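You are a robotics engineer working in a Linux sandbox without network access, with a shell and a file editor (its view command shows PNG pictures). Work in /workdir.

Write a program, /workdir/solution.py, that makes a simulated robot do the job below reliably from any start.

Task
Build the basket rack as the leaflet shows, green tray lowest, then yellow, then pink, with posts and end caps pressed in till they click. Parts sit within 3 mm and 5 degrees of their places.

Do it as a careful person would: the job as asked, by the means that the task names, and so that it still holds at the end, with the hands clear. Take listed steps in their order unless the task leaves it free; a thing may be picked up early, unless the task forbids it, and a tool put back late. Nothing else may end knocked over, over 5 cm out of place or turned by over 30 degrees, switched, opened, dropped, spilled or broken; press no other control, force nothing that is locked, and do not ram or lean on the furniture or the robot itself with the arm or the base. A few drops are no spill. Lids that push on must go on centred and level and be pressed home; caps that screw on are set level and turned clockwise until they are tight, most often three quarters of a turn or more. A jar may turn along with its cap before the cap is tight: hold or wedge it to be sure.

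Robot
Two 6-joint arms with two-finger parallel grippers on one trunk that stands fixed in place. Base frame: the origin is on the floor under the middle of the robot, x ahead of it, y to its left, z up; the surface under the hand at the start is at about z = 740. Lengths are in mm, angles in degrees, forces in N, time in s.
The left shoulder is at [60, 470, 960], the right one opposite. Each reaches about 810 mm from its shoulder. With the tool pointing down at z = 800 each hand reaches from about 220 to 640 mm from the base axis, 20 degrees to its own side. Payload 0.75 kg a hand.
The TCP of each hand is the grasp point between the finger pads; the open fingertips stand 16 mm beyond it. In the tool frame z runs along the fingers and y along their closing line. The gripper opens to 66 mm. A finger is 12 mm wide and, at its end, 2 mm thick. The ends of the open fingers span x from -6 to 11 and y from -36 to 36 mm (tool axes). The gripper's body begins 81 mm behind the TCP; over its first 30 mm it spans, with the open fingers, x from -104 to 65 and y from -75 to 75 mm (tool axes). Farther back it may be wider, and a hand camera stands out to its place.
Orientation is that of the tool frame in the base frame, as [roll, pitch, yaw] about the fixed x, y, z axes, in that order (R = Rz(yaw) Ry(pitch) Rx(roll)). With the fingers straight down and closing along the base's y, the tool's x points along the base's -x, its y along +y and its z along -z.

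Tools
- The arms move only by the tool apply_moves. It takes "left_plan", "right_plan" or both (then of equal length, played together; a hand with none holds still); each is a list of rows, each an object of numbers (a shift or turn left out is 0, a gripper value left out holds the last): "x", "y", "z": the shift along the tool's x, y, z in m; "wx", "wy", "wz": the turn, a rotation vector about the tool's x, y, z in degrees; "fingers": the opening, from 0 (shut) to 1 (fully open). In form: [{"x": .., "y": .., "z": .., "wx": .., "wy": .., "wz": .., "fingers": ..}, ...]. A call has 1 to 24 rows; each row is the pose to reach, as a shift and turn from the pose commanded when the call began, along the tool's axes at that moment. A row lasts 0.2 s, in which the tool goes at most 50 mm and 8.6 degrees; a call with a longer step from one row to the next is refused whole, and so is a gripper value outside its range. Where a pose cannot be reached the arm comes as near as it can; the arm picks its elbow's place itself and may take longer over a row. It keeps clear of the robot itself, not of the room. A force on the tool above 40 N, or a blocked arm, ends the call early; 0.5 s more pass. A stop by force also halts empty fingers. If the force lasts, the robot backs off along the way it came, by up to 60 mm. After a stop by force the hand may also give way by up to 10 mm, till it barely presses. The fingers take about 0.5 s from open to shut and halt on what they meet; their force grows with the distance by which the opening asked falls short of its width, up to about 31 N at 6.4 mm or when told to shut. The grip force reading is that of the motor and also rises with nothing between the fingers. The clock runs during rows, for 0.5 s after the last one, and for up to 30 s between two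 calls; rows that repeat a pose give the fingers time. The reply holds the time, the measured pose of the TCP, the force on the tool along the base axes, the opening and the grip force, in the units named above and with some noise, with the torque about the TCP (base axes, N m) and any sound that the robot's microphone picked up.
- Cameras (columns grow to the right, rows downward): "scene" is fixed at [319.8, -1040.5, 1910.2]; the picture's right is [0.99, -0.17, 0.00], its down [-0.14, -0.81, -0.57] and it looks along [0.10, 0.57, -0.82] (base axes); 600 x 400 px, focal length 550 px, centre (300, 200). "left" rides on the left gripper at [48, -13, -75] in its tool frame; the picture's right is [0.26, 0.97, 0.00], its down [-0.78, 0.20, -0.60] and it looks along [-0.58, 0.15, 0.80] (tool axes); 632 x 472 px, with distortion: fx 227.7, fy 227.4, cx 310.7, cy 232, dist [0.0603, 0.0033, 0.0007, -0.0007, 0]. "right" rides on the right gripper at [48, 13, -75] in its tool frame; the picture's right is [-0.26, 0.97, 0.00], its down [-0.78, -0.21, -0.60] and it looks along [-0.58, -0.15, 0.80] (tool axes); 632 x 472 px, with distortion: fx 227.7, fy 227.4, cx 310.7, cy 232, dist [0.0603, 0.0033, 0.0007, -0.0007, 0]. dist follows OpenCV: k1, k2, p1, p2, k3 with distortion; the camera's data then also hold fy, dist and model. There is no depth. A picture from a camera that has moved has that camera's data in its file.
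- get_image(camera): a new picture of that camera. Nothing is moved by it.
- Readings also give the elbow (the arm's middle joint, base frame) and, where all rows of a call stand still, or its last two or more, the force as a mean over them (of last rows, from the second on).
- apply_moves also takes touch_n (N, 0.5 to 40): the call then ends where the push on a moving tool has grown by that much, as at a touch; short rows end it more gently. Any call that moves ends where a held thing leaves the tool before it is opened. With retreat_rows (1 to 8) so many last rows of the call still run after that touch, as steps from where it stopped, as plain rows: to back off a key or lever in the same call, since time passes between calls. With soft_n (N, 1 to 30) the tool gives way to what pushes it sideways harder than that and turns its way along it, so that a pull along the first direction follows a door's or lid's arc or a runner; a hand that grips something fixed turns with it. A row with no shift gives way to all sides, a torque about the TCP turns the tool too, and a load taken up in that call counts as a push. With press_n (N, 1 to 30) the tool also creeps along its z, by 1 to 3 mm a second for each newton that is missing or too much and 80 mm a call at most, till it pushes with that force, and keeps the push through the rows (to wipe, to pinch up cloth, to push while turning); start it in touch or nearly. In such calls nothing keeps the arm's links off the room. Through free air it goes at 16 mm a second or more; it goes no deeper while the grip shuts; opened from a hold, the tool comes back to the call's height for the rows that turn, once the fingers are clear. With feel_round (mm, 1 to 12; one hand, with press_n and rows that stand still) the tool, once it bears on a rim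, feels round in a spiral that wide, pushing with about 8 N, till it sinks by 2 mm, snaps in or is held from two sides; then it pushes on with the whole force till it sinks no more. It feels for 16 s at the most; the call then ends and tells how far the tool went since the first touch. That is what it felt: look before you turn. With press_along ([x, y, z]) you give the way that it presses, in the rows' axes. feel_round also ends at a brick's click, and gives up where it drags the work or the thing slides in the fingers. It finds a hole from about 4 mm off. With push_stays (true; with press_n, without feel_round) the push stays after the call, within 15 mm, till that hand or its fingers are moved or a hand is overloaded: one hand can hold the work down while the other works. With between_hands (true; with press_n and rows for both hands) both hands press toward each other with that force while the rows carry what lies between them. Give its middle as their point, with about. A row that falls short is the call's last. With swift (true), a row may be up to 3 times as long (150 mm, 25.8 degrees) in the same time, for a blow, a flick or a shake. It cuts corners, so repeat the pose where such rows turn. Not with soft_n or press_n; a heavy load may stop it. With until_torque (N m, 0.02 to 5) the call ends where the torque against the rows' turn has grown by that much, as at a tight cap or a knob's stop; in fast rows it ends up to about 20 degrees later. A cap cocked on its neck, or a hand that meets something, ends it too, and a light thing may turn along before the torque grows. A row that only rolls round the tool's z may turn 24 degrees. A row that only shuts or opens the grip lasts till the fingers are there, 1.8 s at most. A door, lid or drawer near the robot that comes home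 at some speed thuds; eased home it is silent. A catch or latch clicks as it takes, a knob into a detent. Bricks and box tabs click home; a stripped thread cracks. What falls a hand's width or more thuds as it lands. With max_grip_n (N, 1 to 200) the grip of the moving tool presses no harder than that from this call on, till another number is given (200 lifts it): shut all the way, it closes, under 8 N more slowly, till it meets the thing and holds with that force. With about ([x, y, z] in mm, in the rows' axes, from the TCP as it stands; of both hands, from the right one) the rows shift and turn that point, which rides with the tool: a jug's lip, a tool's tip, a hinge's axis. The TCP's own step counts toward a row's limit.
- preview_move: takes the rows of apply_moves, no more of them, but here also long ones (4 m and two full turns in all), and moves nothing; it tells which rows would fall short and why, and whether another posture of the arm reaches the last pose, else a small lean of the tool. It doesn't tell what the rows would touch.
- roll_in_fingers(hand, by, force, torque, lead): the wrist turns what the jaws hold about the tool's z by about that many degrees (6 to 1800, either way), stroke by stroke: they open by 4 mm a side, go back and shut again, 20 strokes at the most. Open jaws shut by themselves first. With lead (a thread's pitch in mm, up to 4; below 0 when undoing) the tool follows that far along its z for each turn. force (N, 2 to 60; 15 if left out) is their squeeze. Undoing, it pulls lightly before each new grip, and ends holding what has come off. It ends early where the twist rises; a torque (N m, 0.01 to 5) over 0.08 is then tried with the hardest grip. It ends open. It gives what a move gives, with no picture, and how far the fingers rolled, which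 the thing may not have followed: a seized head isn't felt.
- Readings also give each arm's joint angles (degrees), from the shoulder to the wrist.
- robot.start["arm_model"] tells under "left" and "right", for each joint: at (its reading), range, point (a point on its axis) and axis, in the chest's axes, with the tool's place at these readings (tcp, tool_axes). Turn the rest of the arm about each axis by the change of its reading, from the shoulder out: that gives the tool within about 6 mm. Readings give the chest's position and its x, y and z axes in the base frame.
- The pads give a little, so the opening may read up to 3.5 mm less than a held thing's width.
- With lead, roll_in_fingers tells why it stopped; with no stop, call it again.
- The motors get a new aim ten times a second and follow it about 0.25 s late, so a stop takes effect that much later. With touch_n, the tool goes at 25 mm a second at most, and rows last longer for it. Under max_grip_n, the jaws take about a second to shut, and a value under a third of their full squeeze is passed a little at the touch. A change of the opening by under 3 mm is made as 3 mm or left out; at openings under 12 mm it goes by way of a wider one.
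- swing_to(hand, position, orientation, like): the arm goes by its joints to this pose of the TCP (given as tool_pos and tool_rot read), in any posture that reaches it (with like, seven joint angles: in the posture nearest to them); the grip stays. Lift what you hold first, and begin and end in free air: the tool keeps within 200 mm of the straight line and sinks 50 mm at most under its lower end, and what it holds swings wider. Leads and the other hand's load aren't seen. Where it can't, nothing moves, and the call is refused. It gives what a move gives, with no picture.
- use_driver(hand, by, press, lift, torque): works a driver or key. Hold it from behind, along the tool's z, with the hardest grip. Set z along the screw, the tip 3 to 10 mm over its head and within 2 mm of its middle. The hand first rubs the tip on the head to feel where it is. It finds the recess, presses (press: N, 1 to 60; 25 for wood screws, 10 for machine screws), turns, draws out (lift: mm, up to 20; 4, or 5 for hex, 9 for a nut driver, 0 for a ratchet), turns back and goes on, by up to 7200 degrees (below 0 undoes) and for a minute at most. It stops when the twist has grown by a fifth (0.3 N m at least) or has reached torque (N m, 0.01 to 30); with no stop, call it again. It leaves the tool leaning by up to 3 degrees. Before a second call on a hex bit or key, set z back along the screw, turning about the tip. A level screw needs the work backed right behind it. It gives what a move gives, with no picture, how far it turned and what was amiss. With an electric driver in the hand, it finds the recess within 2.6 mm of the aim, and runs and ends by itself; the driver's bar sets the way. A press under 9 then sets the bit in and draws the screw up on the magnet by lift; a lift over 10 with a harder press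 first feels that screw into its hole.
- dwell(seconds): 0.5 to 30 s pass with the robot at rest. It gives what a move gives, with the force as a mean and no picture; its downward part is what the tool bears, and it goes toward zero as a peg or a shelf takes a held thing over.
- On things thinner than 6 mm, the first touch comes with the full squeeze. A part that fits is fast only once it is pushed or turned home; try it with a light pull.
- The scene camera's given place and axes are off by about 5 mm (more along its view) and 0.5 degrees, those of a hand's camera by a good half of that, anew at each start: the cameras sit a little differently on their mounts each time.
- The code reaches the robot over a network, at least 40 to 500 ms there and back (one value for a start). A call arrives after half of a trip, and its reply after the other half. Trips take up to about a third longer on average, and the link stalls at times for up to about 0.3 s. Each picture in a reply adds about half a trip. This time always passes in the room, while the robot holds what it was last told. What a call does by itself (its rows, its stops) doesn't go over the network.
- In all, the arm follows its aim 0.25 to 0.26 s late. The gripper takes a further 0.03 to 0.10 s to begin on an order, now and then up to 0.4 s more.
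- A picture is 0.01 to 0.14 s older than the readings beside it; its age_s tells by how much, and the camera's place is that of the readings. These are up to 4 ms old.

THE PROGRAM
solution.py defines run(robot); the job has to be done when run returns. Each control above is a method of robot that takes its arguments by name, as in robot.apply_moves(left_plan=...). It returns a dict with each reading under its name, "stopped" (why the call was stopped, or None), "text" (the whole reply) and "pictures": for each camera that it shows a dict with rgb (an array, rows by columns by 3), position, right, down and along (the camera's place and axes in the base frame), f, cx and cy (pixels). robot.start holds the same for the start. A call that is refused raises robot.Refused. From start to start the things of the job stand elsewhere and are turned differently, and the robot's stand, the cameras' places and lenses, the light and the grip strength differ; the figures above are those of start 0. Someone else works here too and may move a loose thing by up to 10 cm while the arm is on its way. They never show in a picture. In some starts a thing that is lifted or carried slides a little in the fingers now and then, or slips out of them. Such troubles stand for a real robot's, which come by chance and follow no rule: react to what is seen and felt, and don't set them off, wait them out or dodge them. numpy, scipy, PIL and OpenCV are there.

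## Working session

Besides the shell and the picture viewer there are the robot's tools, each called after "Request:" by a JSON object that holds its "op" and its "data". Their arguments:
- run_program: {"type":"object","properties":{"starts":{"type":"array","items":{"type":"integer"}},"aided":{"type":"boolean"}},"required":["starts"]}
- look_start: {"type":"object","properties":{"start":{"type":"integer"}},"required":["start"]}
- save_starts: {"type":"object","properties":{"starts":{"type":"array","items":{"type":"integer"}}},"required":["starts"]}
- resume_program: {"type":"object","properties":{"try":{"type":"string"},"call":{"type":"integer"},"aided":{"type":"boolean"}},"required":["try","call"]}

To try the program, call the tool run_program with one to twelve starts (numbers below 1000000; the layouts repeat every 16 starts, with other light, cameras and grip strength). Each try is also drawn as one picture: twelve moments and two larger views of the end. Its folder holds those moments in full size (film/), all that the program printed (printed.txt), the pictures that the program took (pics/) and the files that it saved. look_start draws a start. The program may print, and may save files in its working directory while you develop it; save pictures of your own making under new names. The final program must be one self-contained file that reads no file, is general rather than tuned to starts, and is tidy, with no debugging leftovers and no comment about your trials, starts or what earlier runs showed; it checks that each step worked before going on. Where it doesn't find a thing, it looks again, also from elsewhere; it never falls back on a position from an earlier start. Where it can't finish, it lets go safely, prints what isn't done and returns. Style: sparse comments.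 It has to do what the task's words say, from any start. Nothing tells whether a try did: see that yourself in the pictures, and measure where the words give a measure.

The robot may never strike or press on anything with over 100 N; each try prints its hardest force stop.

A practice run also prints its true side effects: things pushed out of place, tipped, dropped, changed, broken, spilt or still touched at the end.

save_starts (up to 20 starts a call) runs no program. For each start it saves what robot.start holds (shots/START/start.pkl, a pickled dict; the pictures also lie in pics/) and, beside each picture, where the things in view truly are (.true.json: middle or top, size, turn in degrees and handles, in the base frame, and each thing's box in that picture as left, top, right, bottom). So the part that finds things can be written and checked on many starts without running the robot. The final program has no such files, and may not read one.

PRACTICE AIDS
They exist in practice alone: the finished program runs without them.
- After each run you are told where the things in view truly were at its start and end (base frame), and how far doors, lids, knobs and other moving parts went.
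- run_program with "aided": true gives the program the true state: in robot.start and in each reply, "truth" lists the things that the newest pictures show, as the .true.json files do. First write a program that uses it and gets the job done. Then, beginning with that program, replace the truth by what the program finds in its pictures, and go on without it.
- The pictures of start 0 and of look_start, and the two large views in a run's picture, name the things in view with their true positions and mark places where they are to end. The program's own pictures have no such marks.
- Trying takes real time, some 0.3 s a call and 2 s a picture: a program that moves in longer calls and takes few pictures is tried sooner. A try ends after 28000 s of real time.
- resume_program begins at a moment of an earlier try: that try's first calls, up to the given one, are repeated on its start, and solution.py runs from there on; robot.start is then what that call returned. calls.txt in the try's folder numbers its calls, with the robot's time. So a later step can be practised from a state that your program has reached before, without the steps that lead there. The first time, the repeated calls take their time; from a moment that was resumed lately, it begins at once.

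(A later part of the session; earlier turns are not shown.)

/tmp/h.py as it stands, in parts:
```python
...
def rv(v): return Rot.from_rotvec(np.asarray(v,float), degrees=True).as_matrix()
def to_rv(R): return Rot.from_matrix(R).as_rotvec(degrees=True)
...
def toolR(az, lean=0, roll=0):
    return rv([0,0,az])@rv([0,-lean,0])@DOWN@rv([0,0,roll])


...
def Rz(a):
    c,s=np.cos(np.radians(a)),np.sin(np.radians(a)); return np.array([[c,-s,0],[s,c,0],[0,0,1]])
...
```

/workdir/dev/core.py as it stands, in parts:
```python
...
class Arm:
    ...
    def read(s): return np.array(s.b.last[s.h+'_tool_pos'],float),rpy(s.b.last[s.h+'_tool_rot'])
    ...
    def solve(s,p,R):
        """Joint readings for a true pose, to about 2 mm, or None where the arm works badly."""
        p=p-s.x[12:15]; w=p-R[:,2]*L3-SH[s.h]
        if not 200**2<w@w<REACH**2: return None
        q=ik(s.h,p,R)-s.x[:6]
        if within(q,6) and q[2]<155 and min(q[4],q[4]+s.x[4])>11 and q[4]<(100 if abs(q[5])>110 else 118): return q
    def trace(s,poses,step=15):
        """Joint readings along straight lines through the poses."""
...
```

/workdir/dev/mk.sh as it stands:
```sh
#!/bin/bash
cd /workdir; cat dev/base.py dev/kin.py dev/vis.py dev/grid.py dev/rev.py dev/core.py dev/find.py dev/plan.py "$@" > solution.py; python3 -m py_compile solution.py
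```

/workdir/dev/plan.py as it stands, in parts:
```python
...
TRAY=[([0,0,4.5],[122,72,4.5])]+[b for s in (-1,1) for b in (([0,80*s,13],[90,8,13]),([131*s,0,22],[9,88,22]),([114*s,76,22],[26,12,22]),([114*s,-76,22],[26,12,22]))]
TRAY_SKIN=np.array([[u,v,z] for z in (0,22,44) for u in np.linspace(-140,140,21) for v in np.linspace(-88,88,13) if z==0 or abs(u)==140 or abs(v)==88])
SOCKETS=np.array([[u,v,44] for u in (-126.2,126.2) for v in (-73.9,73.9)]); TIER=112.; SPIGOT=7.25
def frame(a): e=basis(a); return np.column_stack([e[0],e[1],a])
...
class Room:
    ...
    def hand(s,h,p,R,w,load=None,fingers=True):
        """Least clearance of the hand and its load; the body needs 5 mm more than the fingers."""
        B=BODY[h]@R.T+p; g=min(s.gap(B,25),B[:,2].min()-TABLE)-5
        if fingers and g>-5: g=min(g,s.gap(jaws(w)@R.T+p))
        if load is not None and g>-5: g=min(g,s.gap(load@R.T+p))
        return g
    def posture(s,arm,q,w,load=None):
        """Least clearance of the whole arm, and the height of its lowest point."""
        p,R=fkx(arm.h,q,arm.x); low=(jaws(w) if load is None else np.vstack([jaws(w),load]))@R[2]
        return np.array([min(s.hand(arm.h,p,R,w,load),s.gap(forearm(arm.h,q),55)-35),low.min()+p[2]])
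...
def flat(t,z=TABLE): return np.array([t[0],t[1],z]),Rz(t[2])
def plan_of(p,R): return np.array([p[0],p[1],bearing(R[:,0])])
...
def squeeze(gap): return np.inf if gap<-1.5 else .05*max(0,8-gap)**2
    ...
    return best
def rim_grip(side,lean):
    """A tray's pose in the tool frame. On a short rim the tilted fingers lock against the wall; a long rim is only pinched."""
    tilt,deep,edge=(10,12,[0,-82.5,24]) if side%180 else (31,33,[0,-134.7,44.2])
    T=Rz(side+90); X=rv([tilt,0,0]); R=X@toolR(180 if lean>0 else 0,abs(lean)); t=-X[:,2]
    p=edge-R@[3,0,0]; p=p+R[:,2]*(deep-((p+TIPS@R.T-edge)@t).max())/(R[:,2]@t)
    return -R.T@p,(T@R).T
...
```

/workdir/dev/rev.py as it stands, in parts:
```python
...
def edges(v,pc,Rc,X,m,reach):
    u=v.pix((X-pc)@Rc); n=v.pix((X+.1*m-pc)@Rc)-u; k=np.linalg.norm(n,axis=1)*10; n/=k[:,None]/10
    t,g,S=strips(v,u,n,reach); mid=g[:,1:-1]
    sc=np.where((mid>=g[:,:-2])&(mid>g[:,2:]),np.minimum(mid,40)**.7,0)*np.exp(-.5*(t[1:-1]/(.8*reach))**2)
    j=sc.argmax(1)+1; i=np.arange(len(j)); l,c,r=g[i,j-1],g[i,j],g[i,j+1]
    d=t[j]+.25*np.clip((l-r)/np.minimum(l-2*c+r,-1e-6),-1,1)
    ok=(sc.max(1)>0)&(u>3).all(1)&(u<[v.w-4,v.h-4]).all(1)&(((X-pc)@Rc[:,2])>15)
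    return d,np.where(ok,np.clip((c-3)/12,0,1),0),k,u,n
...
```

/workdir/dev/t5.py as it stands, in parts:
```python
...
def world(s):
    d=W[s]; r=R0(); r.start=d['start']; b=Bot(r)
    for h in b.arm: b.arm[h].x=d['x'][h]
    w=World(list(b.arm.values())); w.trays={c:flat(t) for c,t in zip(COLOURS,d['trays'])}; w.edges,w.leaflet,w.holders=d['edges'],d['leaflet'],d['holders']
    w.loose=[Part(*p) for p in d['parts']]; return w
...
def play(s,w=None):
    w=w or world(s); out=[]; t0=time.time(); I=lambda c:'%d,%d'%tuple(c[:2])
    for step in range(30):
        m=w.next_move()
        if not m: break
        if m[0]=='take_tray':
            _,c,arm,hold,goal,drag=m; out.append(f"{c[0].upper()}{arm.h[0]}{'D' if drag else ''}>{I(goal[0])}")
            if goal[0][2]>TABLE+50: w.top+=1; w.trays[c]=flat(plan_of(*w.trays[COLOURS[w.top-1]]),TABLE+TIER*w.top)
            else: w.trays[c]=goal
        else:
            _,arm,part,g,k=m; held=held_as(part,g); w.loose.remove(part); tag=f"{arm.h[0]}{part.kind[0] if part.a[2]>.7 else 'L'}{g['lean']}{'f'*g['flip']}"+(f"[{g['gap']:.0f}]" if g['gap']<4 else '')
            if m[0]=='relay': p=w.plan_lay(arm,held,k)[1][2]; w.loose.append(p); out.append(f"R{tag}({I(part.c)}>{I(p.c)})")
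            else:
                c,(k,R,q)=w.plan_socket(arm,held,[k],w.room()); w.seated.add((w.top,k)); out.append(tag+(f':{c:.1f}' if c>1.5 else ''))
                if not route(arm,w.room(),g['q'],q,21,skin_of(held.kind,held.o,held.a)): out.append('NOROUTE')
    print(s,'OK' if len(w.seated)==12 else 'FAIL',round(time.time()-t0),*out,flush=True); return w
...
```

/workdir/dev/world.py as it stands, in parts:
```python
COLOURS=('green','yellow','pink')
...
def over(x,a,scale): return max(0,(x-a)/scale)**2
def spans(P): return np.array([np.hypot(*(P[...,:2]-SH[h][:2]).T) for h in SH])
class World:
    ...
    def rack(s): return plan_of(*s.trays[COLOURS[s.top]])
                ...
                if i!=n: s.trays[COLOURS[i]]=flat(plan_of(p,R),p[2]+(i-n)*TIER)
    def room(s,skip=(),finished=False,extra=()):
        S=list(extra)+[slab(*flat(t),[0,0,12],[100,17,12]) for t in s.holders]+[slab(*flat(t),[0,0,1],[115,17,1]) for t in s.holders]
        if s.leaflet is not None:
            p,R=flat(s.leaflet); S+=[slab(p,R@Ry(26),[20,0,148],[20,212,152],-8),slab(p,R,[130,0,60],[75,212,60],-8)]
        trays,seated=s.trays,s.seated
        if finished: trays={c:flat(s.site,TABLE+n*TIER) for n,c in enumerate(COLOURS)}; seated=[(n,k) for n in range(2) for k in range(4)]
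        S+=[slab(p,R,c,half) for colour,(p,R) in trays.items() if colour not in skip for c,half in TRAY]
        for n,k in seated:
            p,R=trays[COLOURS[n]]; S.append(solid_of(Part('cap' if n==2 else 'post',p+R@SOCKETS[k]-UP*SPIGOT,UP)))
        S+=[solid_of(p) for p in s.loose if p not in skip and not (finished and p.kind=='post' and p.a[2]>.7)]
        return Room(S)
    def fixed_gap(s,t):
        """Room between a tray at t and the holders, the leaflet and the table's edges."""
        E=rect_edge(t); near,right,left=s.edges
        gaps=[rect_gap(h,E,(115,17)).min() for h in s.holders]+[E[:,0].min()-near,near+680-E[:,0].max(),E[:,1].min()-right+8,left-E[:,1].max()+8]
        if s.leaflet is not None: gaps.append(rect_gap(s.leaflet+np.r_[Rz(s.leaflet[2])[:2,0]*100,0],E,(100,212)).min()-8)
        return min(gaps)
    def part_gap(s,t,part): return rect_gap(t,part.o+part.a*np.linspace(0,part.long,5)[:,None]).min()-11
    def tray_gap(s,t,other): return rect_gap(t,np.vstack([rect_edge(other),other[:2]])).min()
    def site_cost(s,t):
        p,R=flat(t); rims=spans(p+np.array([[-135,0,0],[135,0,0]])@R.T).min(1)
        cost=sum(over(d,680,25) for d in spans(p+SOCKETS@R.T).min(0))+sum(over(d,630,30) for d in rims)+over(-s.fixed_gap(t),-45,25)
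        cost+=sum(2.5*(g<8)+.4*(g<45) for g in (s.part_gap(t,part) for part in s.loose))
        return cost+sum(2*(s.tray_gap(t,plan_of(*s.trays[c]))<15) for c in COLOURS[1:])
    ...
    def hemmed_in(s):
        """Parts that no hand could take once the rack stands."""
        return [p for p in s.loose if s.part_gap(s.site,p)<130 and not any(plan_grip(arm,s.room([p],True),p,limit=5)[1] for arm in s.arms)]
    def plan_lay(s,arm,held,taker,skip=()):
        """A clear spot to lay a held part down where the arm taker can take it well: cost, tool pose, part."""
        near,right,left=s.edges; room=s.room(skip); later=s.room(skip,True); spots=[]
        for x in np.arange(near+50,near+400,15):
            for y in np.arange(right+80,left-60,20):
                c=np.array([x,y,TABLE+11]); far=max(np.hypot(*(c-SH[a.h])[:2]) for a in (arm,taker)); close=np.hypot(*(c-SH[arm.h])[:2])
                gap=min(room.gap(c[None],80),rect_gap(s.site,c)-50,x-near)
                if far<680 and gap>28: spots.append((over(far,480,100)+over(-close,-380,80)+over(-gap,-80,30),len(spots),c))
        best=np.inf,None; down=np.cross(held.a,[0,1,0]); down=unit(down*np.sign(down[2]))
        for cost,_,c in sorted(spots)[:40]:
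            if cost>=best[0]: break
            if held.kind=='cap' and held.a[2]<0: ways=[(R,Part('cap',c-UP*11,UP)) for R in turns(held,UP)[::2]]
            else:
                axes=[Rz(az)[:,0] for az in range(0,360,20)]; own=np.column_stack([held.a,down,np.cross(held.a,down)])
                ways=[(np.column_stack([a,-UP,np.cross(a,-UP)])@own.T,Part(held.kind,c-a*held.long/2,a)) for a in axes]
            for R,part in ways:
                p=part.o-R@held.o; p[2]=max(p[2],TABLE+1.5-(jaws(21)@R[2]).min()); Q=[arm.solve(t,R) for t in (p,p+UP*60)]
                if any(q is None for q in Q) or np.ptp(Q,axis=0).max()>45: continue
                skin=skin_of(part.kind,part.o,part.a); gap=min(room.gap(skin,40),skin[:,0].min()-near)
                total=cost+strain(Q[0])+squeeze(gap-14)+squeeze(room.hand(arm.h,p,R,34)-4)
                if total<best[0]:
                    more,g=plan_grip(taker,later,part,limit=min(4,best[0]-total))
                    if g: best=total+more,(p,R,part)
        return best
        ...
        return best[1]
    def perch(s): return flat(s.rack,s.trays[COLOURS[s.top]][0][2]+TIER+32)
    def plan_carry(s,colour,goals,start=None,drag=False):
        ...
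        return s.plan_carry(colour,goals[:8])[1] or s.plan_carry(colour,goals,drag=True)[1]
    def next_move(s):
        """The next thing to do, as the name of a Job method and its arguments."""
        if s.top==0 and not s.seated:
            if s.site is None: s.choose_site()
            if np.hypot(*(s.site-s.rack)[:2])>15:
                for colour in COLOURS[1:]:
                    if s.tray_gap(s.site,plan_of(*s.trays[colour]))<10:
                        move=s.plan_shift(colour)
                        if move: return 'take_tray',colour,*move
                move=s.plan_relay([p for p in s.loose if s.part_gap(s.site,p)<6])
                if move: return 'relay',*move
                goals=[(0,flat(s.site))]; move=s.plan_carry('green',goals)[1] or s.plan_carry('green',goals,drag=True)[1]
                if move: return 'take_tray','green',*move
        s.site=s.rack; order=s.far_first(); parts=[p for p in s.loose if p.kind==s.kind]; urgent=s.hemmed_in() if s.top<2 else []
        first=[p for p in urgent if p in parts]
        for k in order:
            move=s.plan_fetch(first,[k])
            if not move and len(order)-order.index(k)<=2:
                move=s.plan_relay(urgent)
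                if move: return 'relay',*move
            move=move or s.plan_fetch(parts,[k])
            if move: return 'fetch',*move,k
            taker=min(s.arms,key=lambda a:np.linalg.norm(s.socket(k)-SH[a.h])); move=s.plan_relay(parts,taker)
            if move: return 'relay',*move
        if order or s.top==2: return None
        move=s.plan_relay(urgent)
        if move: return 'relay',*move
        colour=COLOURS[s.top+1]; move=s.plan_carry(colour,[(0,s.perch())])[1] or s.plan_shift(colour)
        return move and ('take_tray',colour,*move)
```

View /workdir/v/a.png

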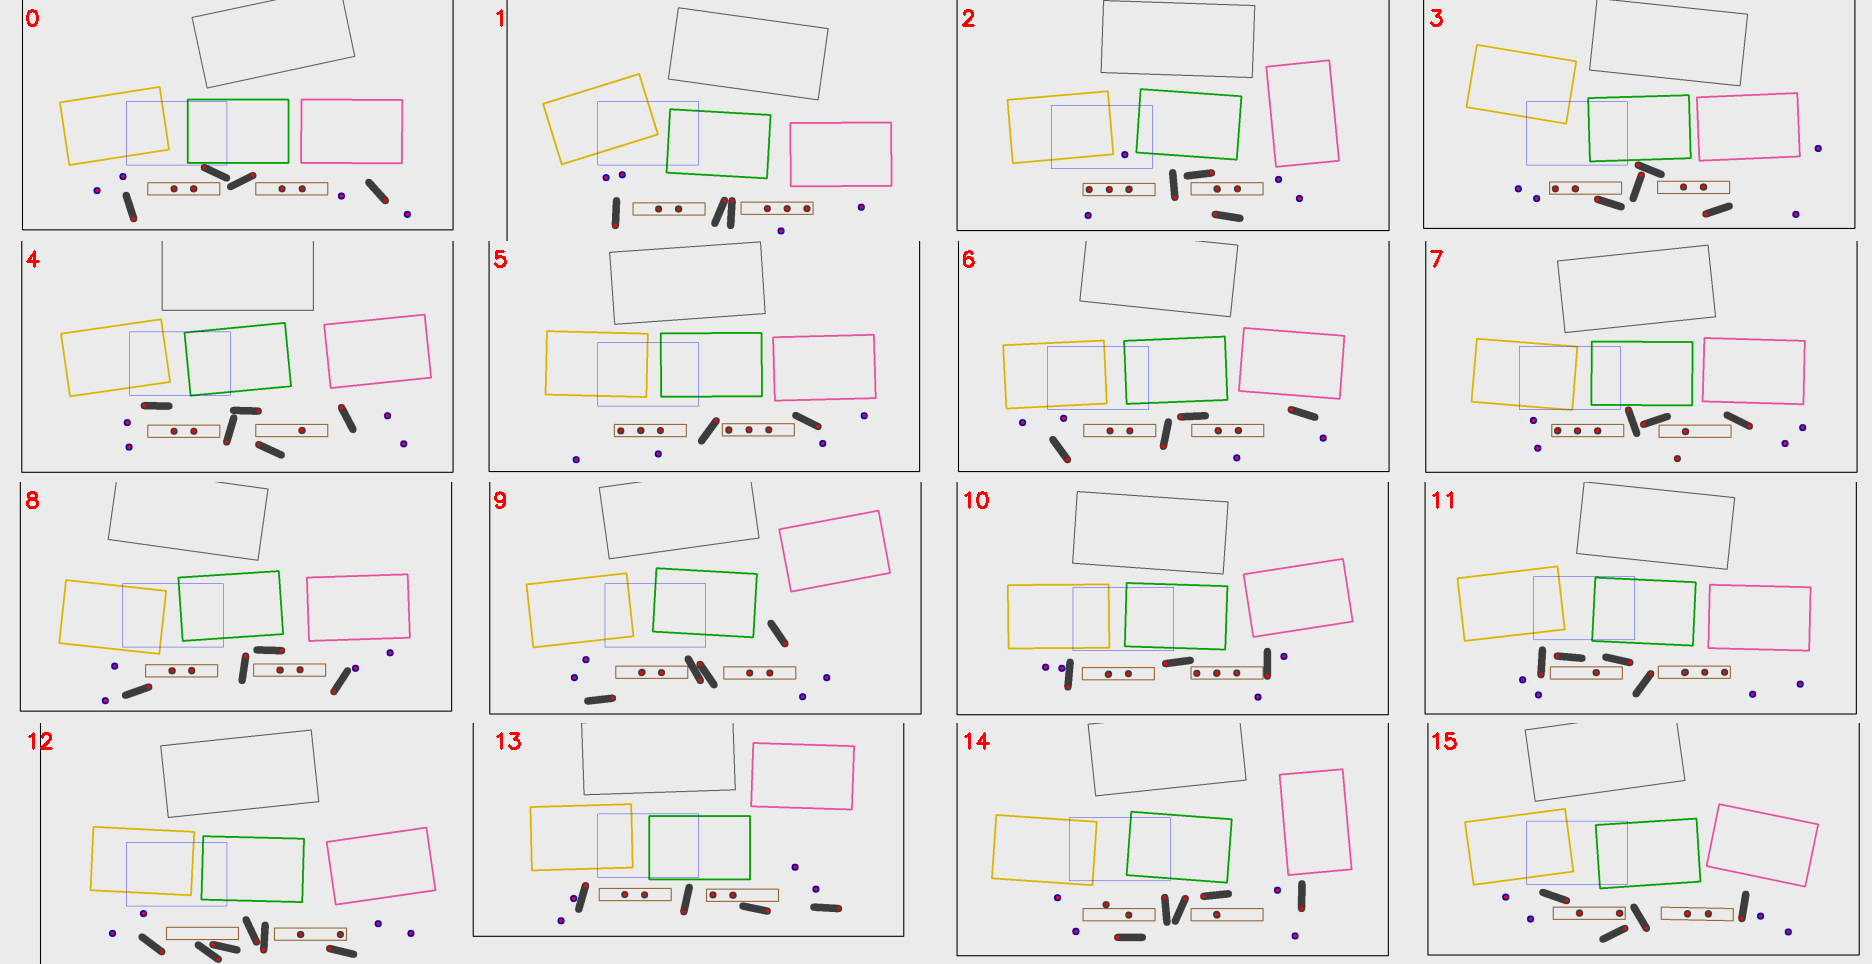

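```bash
cd /workdir; python3 - <<'P'
s=open('dev/plan.py').read()
s=s.replace("TRAY_SKIN=np.array([[u,v,z] for z in (0,22,44) for u in np.linspace(-140,140,21) for v in np.linspace(-88,88,13) if z==0 or abs(u)==140 or abs(v)==88])",
"""TRAY_SKIN=np.array([[u,v,z] for z in (0,22,44) for u in np.linspace(-140,140,21) for v in np.linspace(-88,88,13) if z==0 or abs(u)==140 or abs(v)==88])
TRAY_SKIN[(np.abs(TRAY_SKIN[:,:2])==[140,88]).all(1),:2]*=[.97,.955]""")
i=s.index("def rim_grip")
s=s[:i]+'''class RimGrip:
    """A grip on a tray's rim, as the tray's pose in the tool frame. To lift, the tilted fingers lock against a short wall; to drag, they only pinch."""
    def __init__(s,side,lean,drag,along=0):
        edge=np.array([along,-82.5,26] if side%180 else [along,-134.7,44.2]); tilt,deep=(8,11) if drag else (31,33)
        T=Rz(side+90); X=rv([tilt,0,0]); R=X@toolR(180 if lean>0 else 0,abs(lean)); t=-X[:,2]
        p=edge-R@[3,0,0]; p=p+R[:,2]*(deep-((p+TIPS@R.T-edge)@t).max())/(R[:,2]@t)
        s.p,s.R,s.drag,s.pivot,s.w=-R.T@p,(T@R).T,drag,T@edge,24 if drag else 30
    def tool(s,p,R): Rt=R@s.R.T; return p-Rt@s.p,Rt
    def tray(s,p,R): return p+R@s.p,R@s.R
    def skin(s): return TRAY_SKIN@s.R.T+s.p
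def rim_way(grip,pose):
    p,R=grip.tool(*pose); return [p,p-R[:,2]*22,p-R[:,2]*48,p-R[:,2]*48+UP*35],R
def rim_cost(arm,room,grip,pose):
    """Cost of coming to a tray's rim or leaving it."""
    way,R=rim_way(grip,pose); Q=[arm.solve(t,R) for t in way]
    if any(q is None for q in Q) or np.ptp(Q,axis=0).max()>50: return np.inf
    return squeeze(min(room.hand(arm.h,t,R,grip.w) for t in way))+max(map(strain,Q[:2]))
def haul(arm,room,grip,start,goal):
    """Cost and joint path that take a held tray, kept level, from start to goal."""
    skin=grip.skin(); a,b=plan_of(*start),plan_of(*goal); b[2]=a[2]+(b[2]-a[2]+180)%360-180; best=np.inf,None
    low=max(start[0][2],goal[0][2]); heights=[low+1] if grip.drag else [max(low+dz,TABLE+40) for dz in (4,45,75,120)]
    for i,z in enumerate(heights):
        for pull in (0,-20,20,-50,50) if grip.drag else (0,50,110,-50):
            extra=.3*i+abs(pull)/100
            if extra>=best[0]: continue
            corners=[flat(t,z) for t in (a,(a+b)/2-[pull,0,0],b)]
            legs=[arm.trace([grip.tool(*t) for t in leg],20) for leg in ([start,corners[0]],corners,[corners[2],goal])]
            if any(leg is None for leg in legs): continue
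            across,down=([room.posture(arm,q,12,skin)[0] for q in leg[1:]] for leg in legs[1:])
            Q=legs[0]+legs[1][1:]+legs[2][1:]; cost=extra+squeeze(min(min(across)-8*(not grip.drag),*down))+.5*max(map(strain,Q))
            if cost<best[0]: best=cost,Q
    return best
'''
open('dev/plan.py','w').write(s)
s=open('dev/world.py').read()
s=s.replace("def room(s,skip=(),finished=False,extra=()):","def room(s,skip=(),tiers=0,extra=()):\n        \"\"\"The things in the way; with tiers, as they will be when the rack has so many trays and their posts.\"\"\"")
s=s.replace("if finished: trays={c:flat(s.site,TABLE+n*TIER) for n,c in enumerate(COLOURS)}; seated=[(n,k) for n in range(2) for k in range(4)]",
"if tiers: trays={**trays,**{COLOURS[n]:flat(s.site,TABLE+n*TIER) for n in range(tiers)}}; seated=[(n,k) for n in range(min(tiers,2)) for k in range(4)]")
s=s.replace("not (finished and p.kind=='post' and p.a[2]>.7)","not (tiers>1 and p.kind=='post' and (p.a[2]>.7 or COLOURS[2] in skip))")
s=s.replace("s.room([p],True)","s.room([p],3)").replace("s.room(skip,True)","s.room(skip,3)")
s=s.replace("+over(-s.fixed_gap(t),-45,25)","+over(-s.fixed_gap(t),-45,25)+over(t[1]+450,s.edges[2],10)")
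i=s.index("    def perch(s)"); j=s.index("    def next_move")
s=s[:i]+'''    def perch(s,colour): return flat(s.site,TABLE+COLOURS.index(colour)*TIER+32)
    def plan_carry(s,colour,goal,start=None,room=None,limit=12):
        """Cheapest way to take a tray to a goal: cost, (arm, grip, goal)."""
        start=start or s.trays[colour]; room=room or s.room([colour]); best=limit,None
        grips=[(1+.4*(abs(lean)>20),RimGrip(side,lean,False)) for side in (0,180) for lean in (20,-20,35,-35)]
        if max(start[0][2],goal[0][2])<TABLE+5:
            grips+=[(.3+abs(along)/100+abs(lean)/100,RimGrip(side,lean,True,along)) for side in (0,90,180,270) for lean in (5,-5,30,-30) for along in (0,40,-40)]
        options=[]
        for arm in s.arms:
            for extra,grip in grips:
                for end in (goal,(goal[0],goal[1]@Rz(180))):
                    turn=np.linalg.norm(to_rv(start[1].T@end[1]))
                    if turn<(100 if grip.drag else 150): options.append((extra+turn/90,len(options),arm,grip,end))
        for cost,_,arm,grip,end in sorted(options):
            for pose in (start,end):
                if cost<best[0]: cost+=rim_cost(arm,room,grip,pose)
            if cost<best[0]: cost+=haul(arm,room,grip,start,end)[0]
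            if cost<best[0]: best=cost,(arm,grip,end)
        return best
    def plan_shift(s,colour,avoid=()):
        """A move of a tray to a clear place from which it can be lifted onto the rack."""
        now=plan_of(*s.trays[colour]); others=[plan_of(*s.trays[c]) for c in COLOURS if c!=colour]+[s.site]; goals=[]
        square=now[2]-(now[2]+180)%180+90
        for yaw in {now[2],square,(now[2]+square)/2}:
            for dx in range(-240,121,15):
                for dy in range(-240,241,15):
                    t=np.array([now[0]+dx,now[1]+dy,yaw]); p,R=flat(t); rim=spans(p+np.array([[-135,0,0],[135,0,0]])@R.T).min()
                    cost=np.hypot(dx,dy)/150+abs(yaw-square)/60+over(rim,560,40)+over(-rim,-400,40)
                    if cost>8 or np.hypot(dx,dy)<30: continue
                    gap=min(s.fixed_gap(t),*(s.tray_gap(t,o)-4 for o in others))
                    if gap>2: gap=min([gap]+[s.part_gap(t,part) for part in s.loose])
                    if gap>2: goals.append((cost+over(-gap,-35,16),len(goals),t))
        best=np.inf,None; tried=[]; later=s.room([colour],COLOURS.index(colour))
        for cost,_,t in sorted(goals):
            if cost+2>=best[0] or len(tried)>14: break
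            if any(np.abs(t-o).max()<25 for o in tried): continue
            tried.append(t); then,onward=s.plan_carry(colour,s.perch(colour),flat(t),later)
            first,move=s.plan_carry(colour,flat(t)) if onward else (0,None)
            if move and cost+first+then<best[0]: best=cost+first+then,move
        return best[1]
'''+s[j:]
s=s.replace("goals=[(0,flat(s.site))]; move=s.plan_carry('green',goals)[1] or s.plan_carry('green',goals,drag=True)[1]","move=s.plan_carry('green',flat(s.site))[1]")
s=s.replace("s.plan_carry(colour,[(0,s.perch())])[1] or s.plan_shift(colour)","s.plan_carry(colour,s.perch(colour))[1] or s.plan_shift(colour)")
open('dev/world.py','w').write(s)
s=open('dev/t5.py').read()
s=s.replace("_,c,arm,hold,goal,drag=m;","_,c,arm,grip,goal=m; drag=grip.drag;").replace("range(30)","range(24)")
open('dev/t5.py','w').write(s)
P
cat > dev/t5.sh <<'P'
export OMP_NUM_THREADS=1 OPENBLAS_NUM_THREADS=1; cd /workdir; (timeout 560 python3 dev/t5.py 0 1 2 3 4 5 6 7 > /tmp/a.txt 2>&1 &  timeout 560 python3 dev/t5.py 8 9 10 11 12 13 14 15 > /tmp/b.txt 2>&1; wait); cat /tmp/a.txt /tmp/b.txt | cut -c1-260
P
bash dev/t5.sh
```

```text
0 OK 6 YlD>590,272 RrL68[4](460,-98>427,-678) GrD>570,-30 lp45 rL60 lp45 rL60 Yl>570,-30 lL68 rp45 rp62 rL60 Pr>570,-30 lc55 rc45 lc45 rc45
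1 OK 4 YlD>609,222 GrD>510,-100 lL68 lp45 rp45 rp45 Yl>510,-100 lp45 rp45 rL60 rL60 Pr>510,-100 lc55 lc45 rc45 rc45
2 OK 16 YlD>587,290 Rrc25(510,-23>440,-678) GrD>580,-10 lp45 rL68 lp45 rp45 Yl>580,-10 lp55 rL50 rp62:2.0 rL90[4] PrD>594,-518 Pr>580,-10 lc55 rc55 Rrc45(441,-451>350,2) lc45 rc45
3 OK 5 YlD>616,294 GrD>600,0 rL60 lp55 rp45 lp45 Yl>600,0 rp55 lL112:2.6 rL60 rL68:2.3 Pr>600,0 rc55 lc55 rc45 lc45
4 OK 12 YlD>616,284 GrD>600,-10 lp62 rL68 lp45 rp45 Yl>600,-10 RrL90(360,-249>348,-18) lL68 rL60 rL90 rL112 PrD>619,-518 Pr>600,-10 lc55 rc55 lc45 rc45
5 OK 2 YlD>598,293 GrD>570,-10 lp45 rp45 lp45 rp45 Yl>570,-10 lp45 rp45 rL68 rL68 Pr>570,-10 lc55 rc45 lc45 rc45
6 OK 5 YlD>569,289 GrD>560,-20 lp45 rL68 lp45 rL60 Yl>560,-20 lL60 rp45 rp62 rL60 Pr>560,-20 lc55 rc45 lc45 rc45
7 OK 7 YlD>570,285 RrL60[2](438,-134>378,-678) GrD>560,-20 lp45 rL60 lp45 rp45 Yl>560,-20 lp45 rp45 rL68[3] rL68[2] Pr>560,-20 lc55 rc45 lc45 rc45
8 OK 5 YlD>565,292 GrD>580,-10 lp45 rL68 lp45 rp45 Yl>580,-10 lL68 rp45 rL68 rL90 Pr>580,-10 lc55 rc55 lc45 rc45
9 OK 6 YlD>583,279 GrD>570,-20 lp45 rL90[-1] lp45 rL68 Yl>570,-20 lL60 rp45 rp62 rL68 PrD>583,-458 Pr>570,-20 lc55 rc45 lc45 rc45
10 OK 6 YlD>566,280 GrD>560,-20 lL68[2] rp45 lp45 rp45 Yl>560,-20 lp45 rp45 rL68 rL60[2] Pr>560,-20 lc55 rc45 lc45 rc45
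11 OK 6 YlD>602,293 GrD>590,-10 lp55 rL60 lL50f[1] rp45 Yl>590,-10 lL60 rp45 rp62:2.9 lL90f Pr>590,-10 lc55 rc55 lc45 rc45
12 OK 11 YlD>556,240 GrD>530,-70 rL68:4.3 rp45 lL60 rp45 Yl>530,-70 lL68[2] rL60 rL68[2] NOROUTE rL50 Pr>530,-70 lc55 rc45 lc45 rc45
13 FAIL 7 YlD>622,305 Gr>600,0 rL90[-1]:2.4 lp55 rL60 lp45 Yl>600,0 rp55 lL68[3] rp45 rL90f
14 OK 9 YlD>587,289 GrD>590,-10 lp55 rL68 lp45 rp45 Yl>590,-10 lL90 rL60 rL68[4] rL60 PrD>620,-523 Pr>590,-10 lc55 rc55 lc45 rc45
15 OK 5 YlD>596,285 GrD>580,-20 lL68[2] rL60 lp45 rp45 Yl>580,-20 lp55 rp45 rL68 rL90f Pr>580,-20 lc55 rc55 lc45 rc45
```

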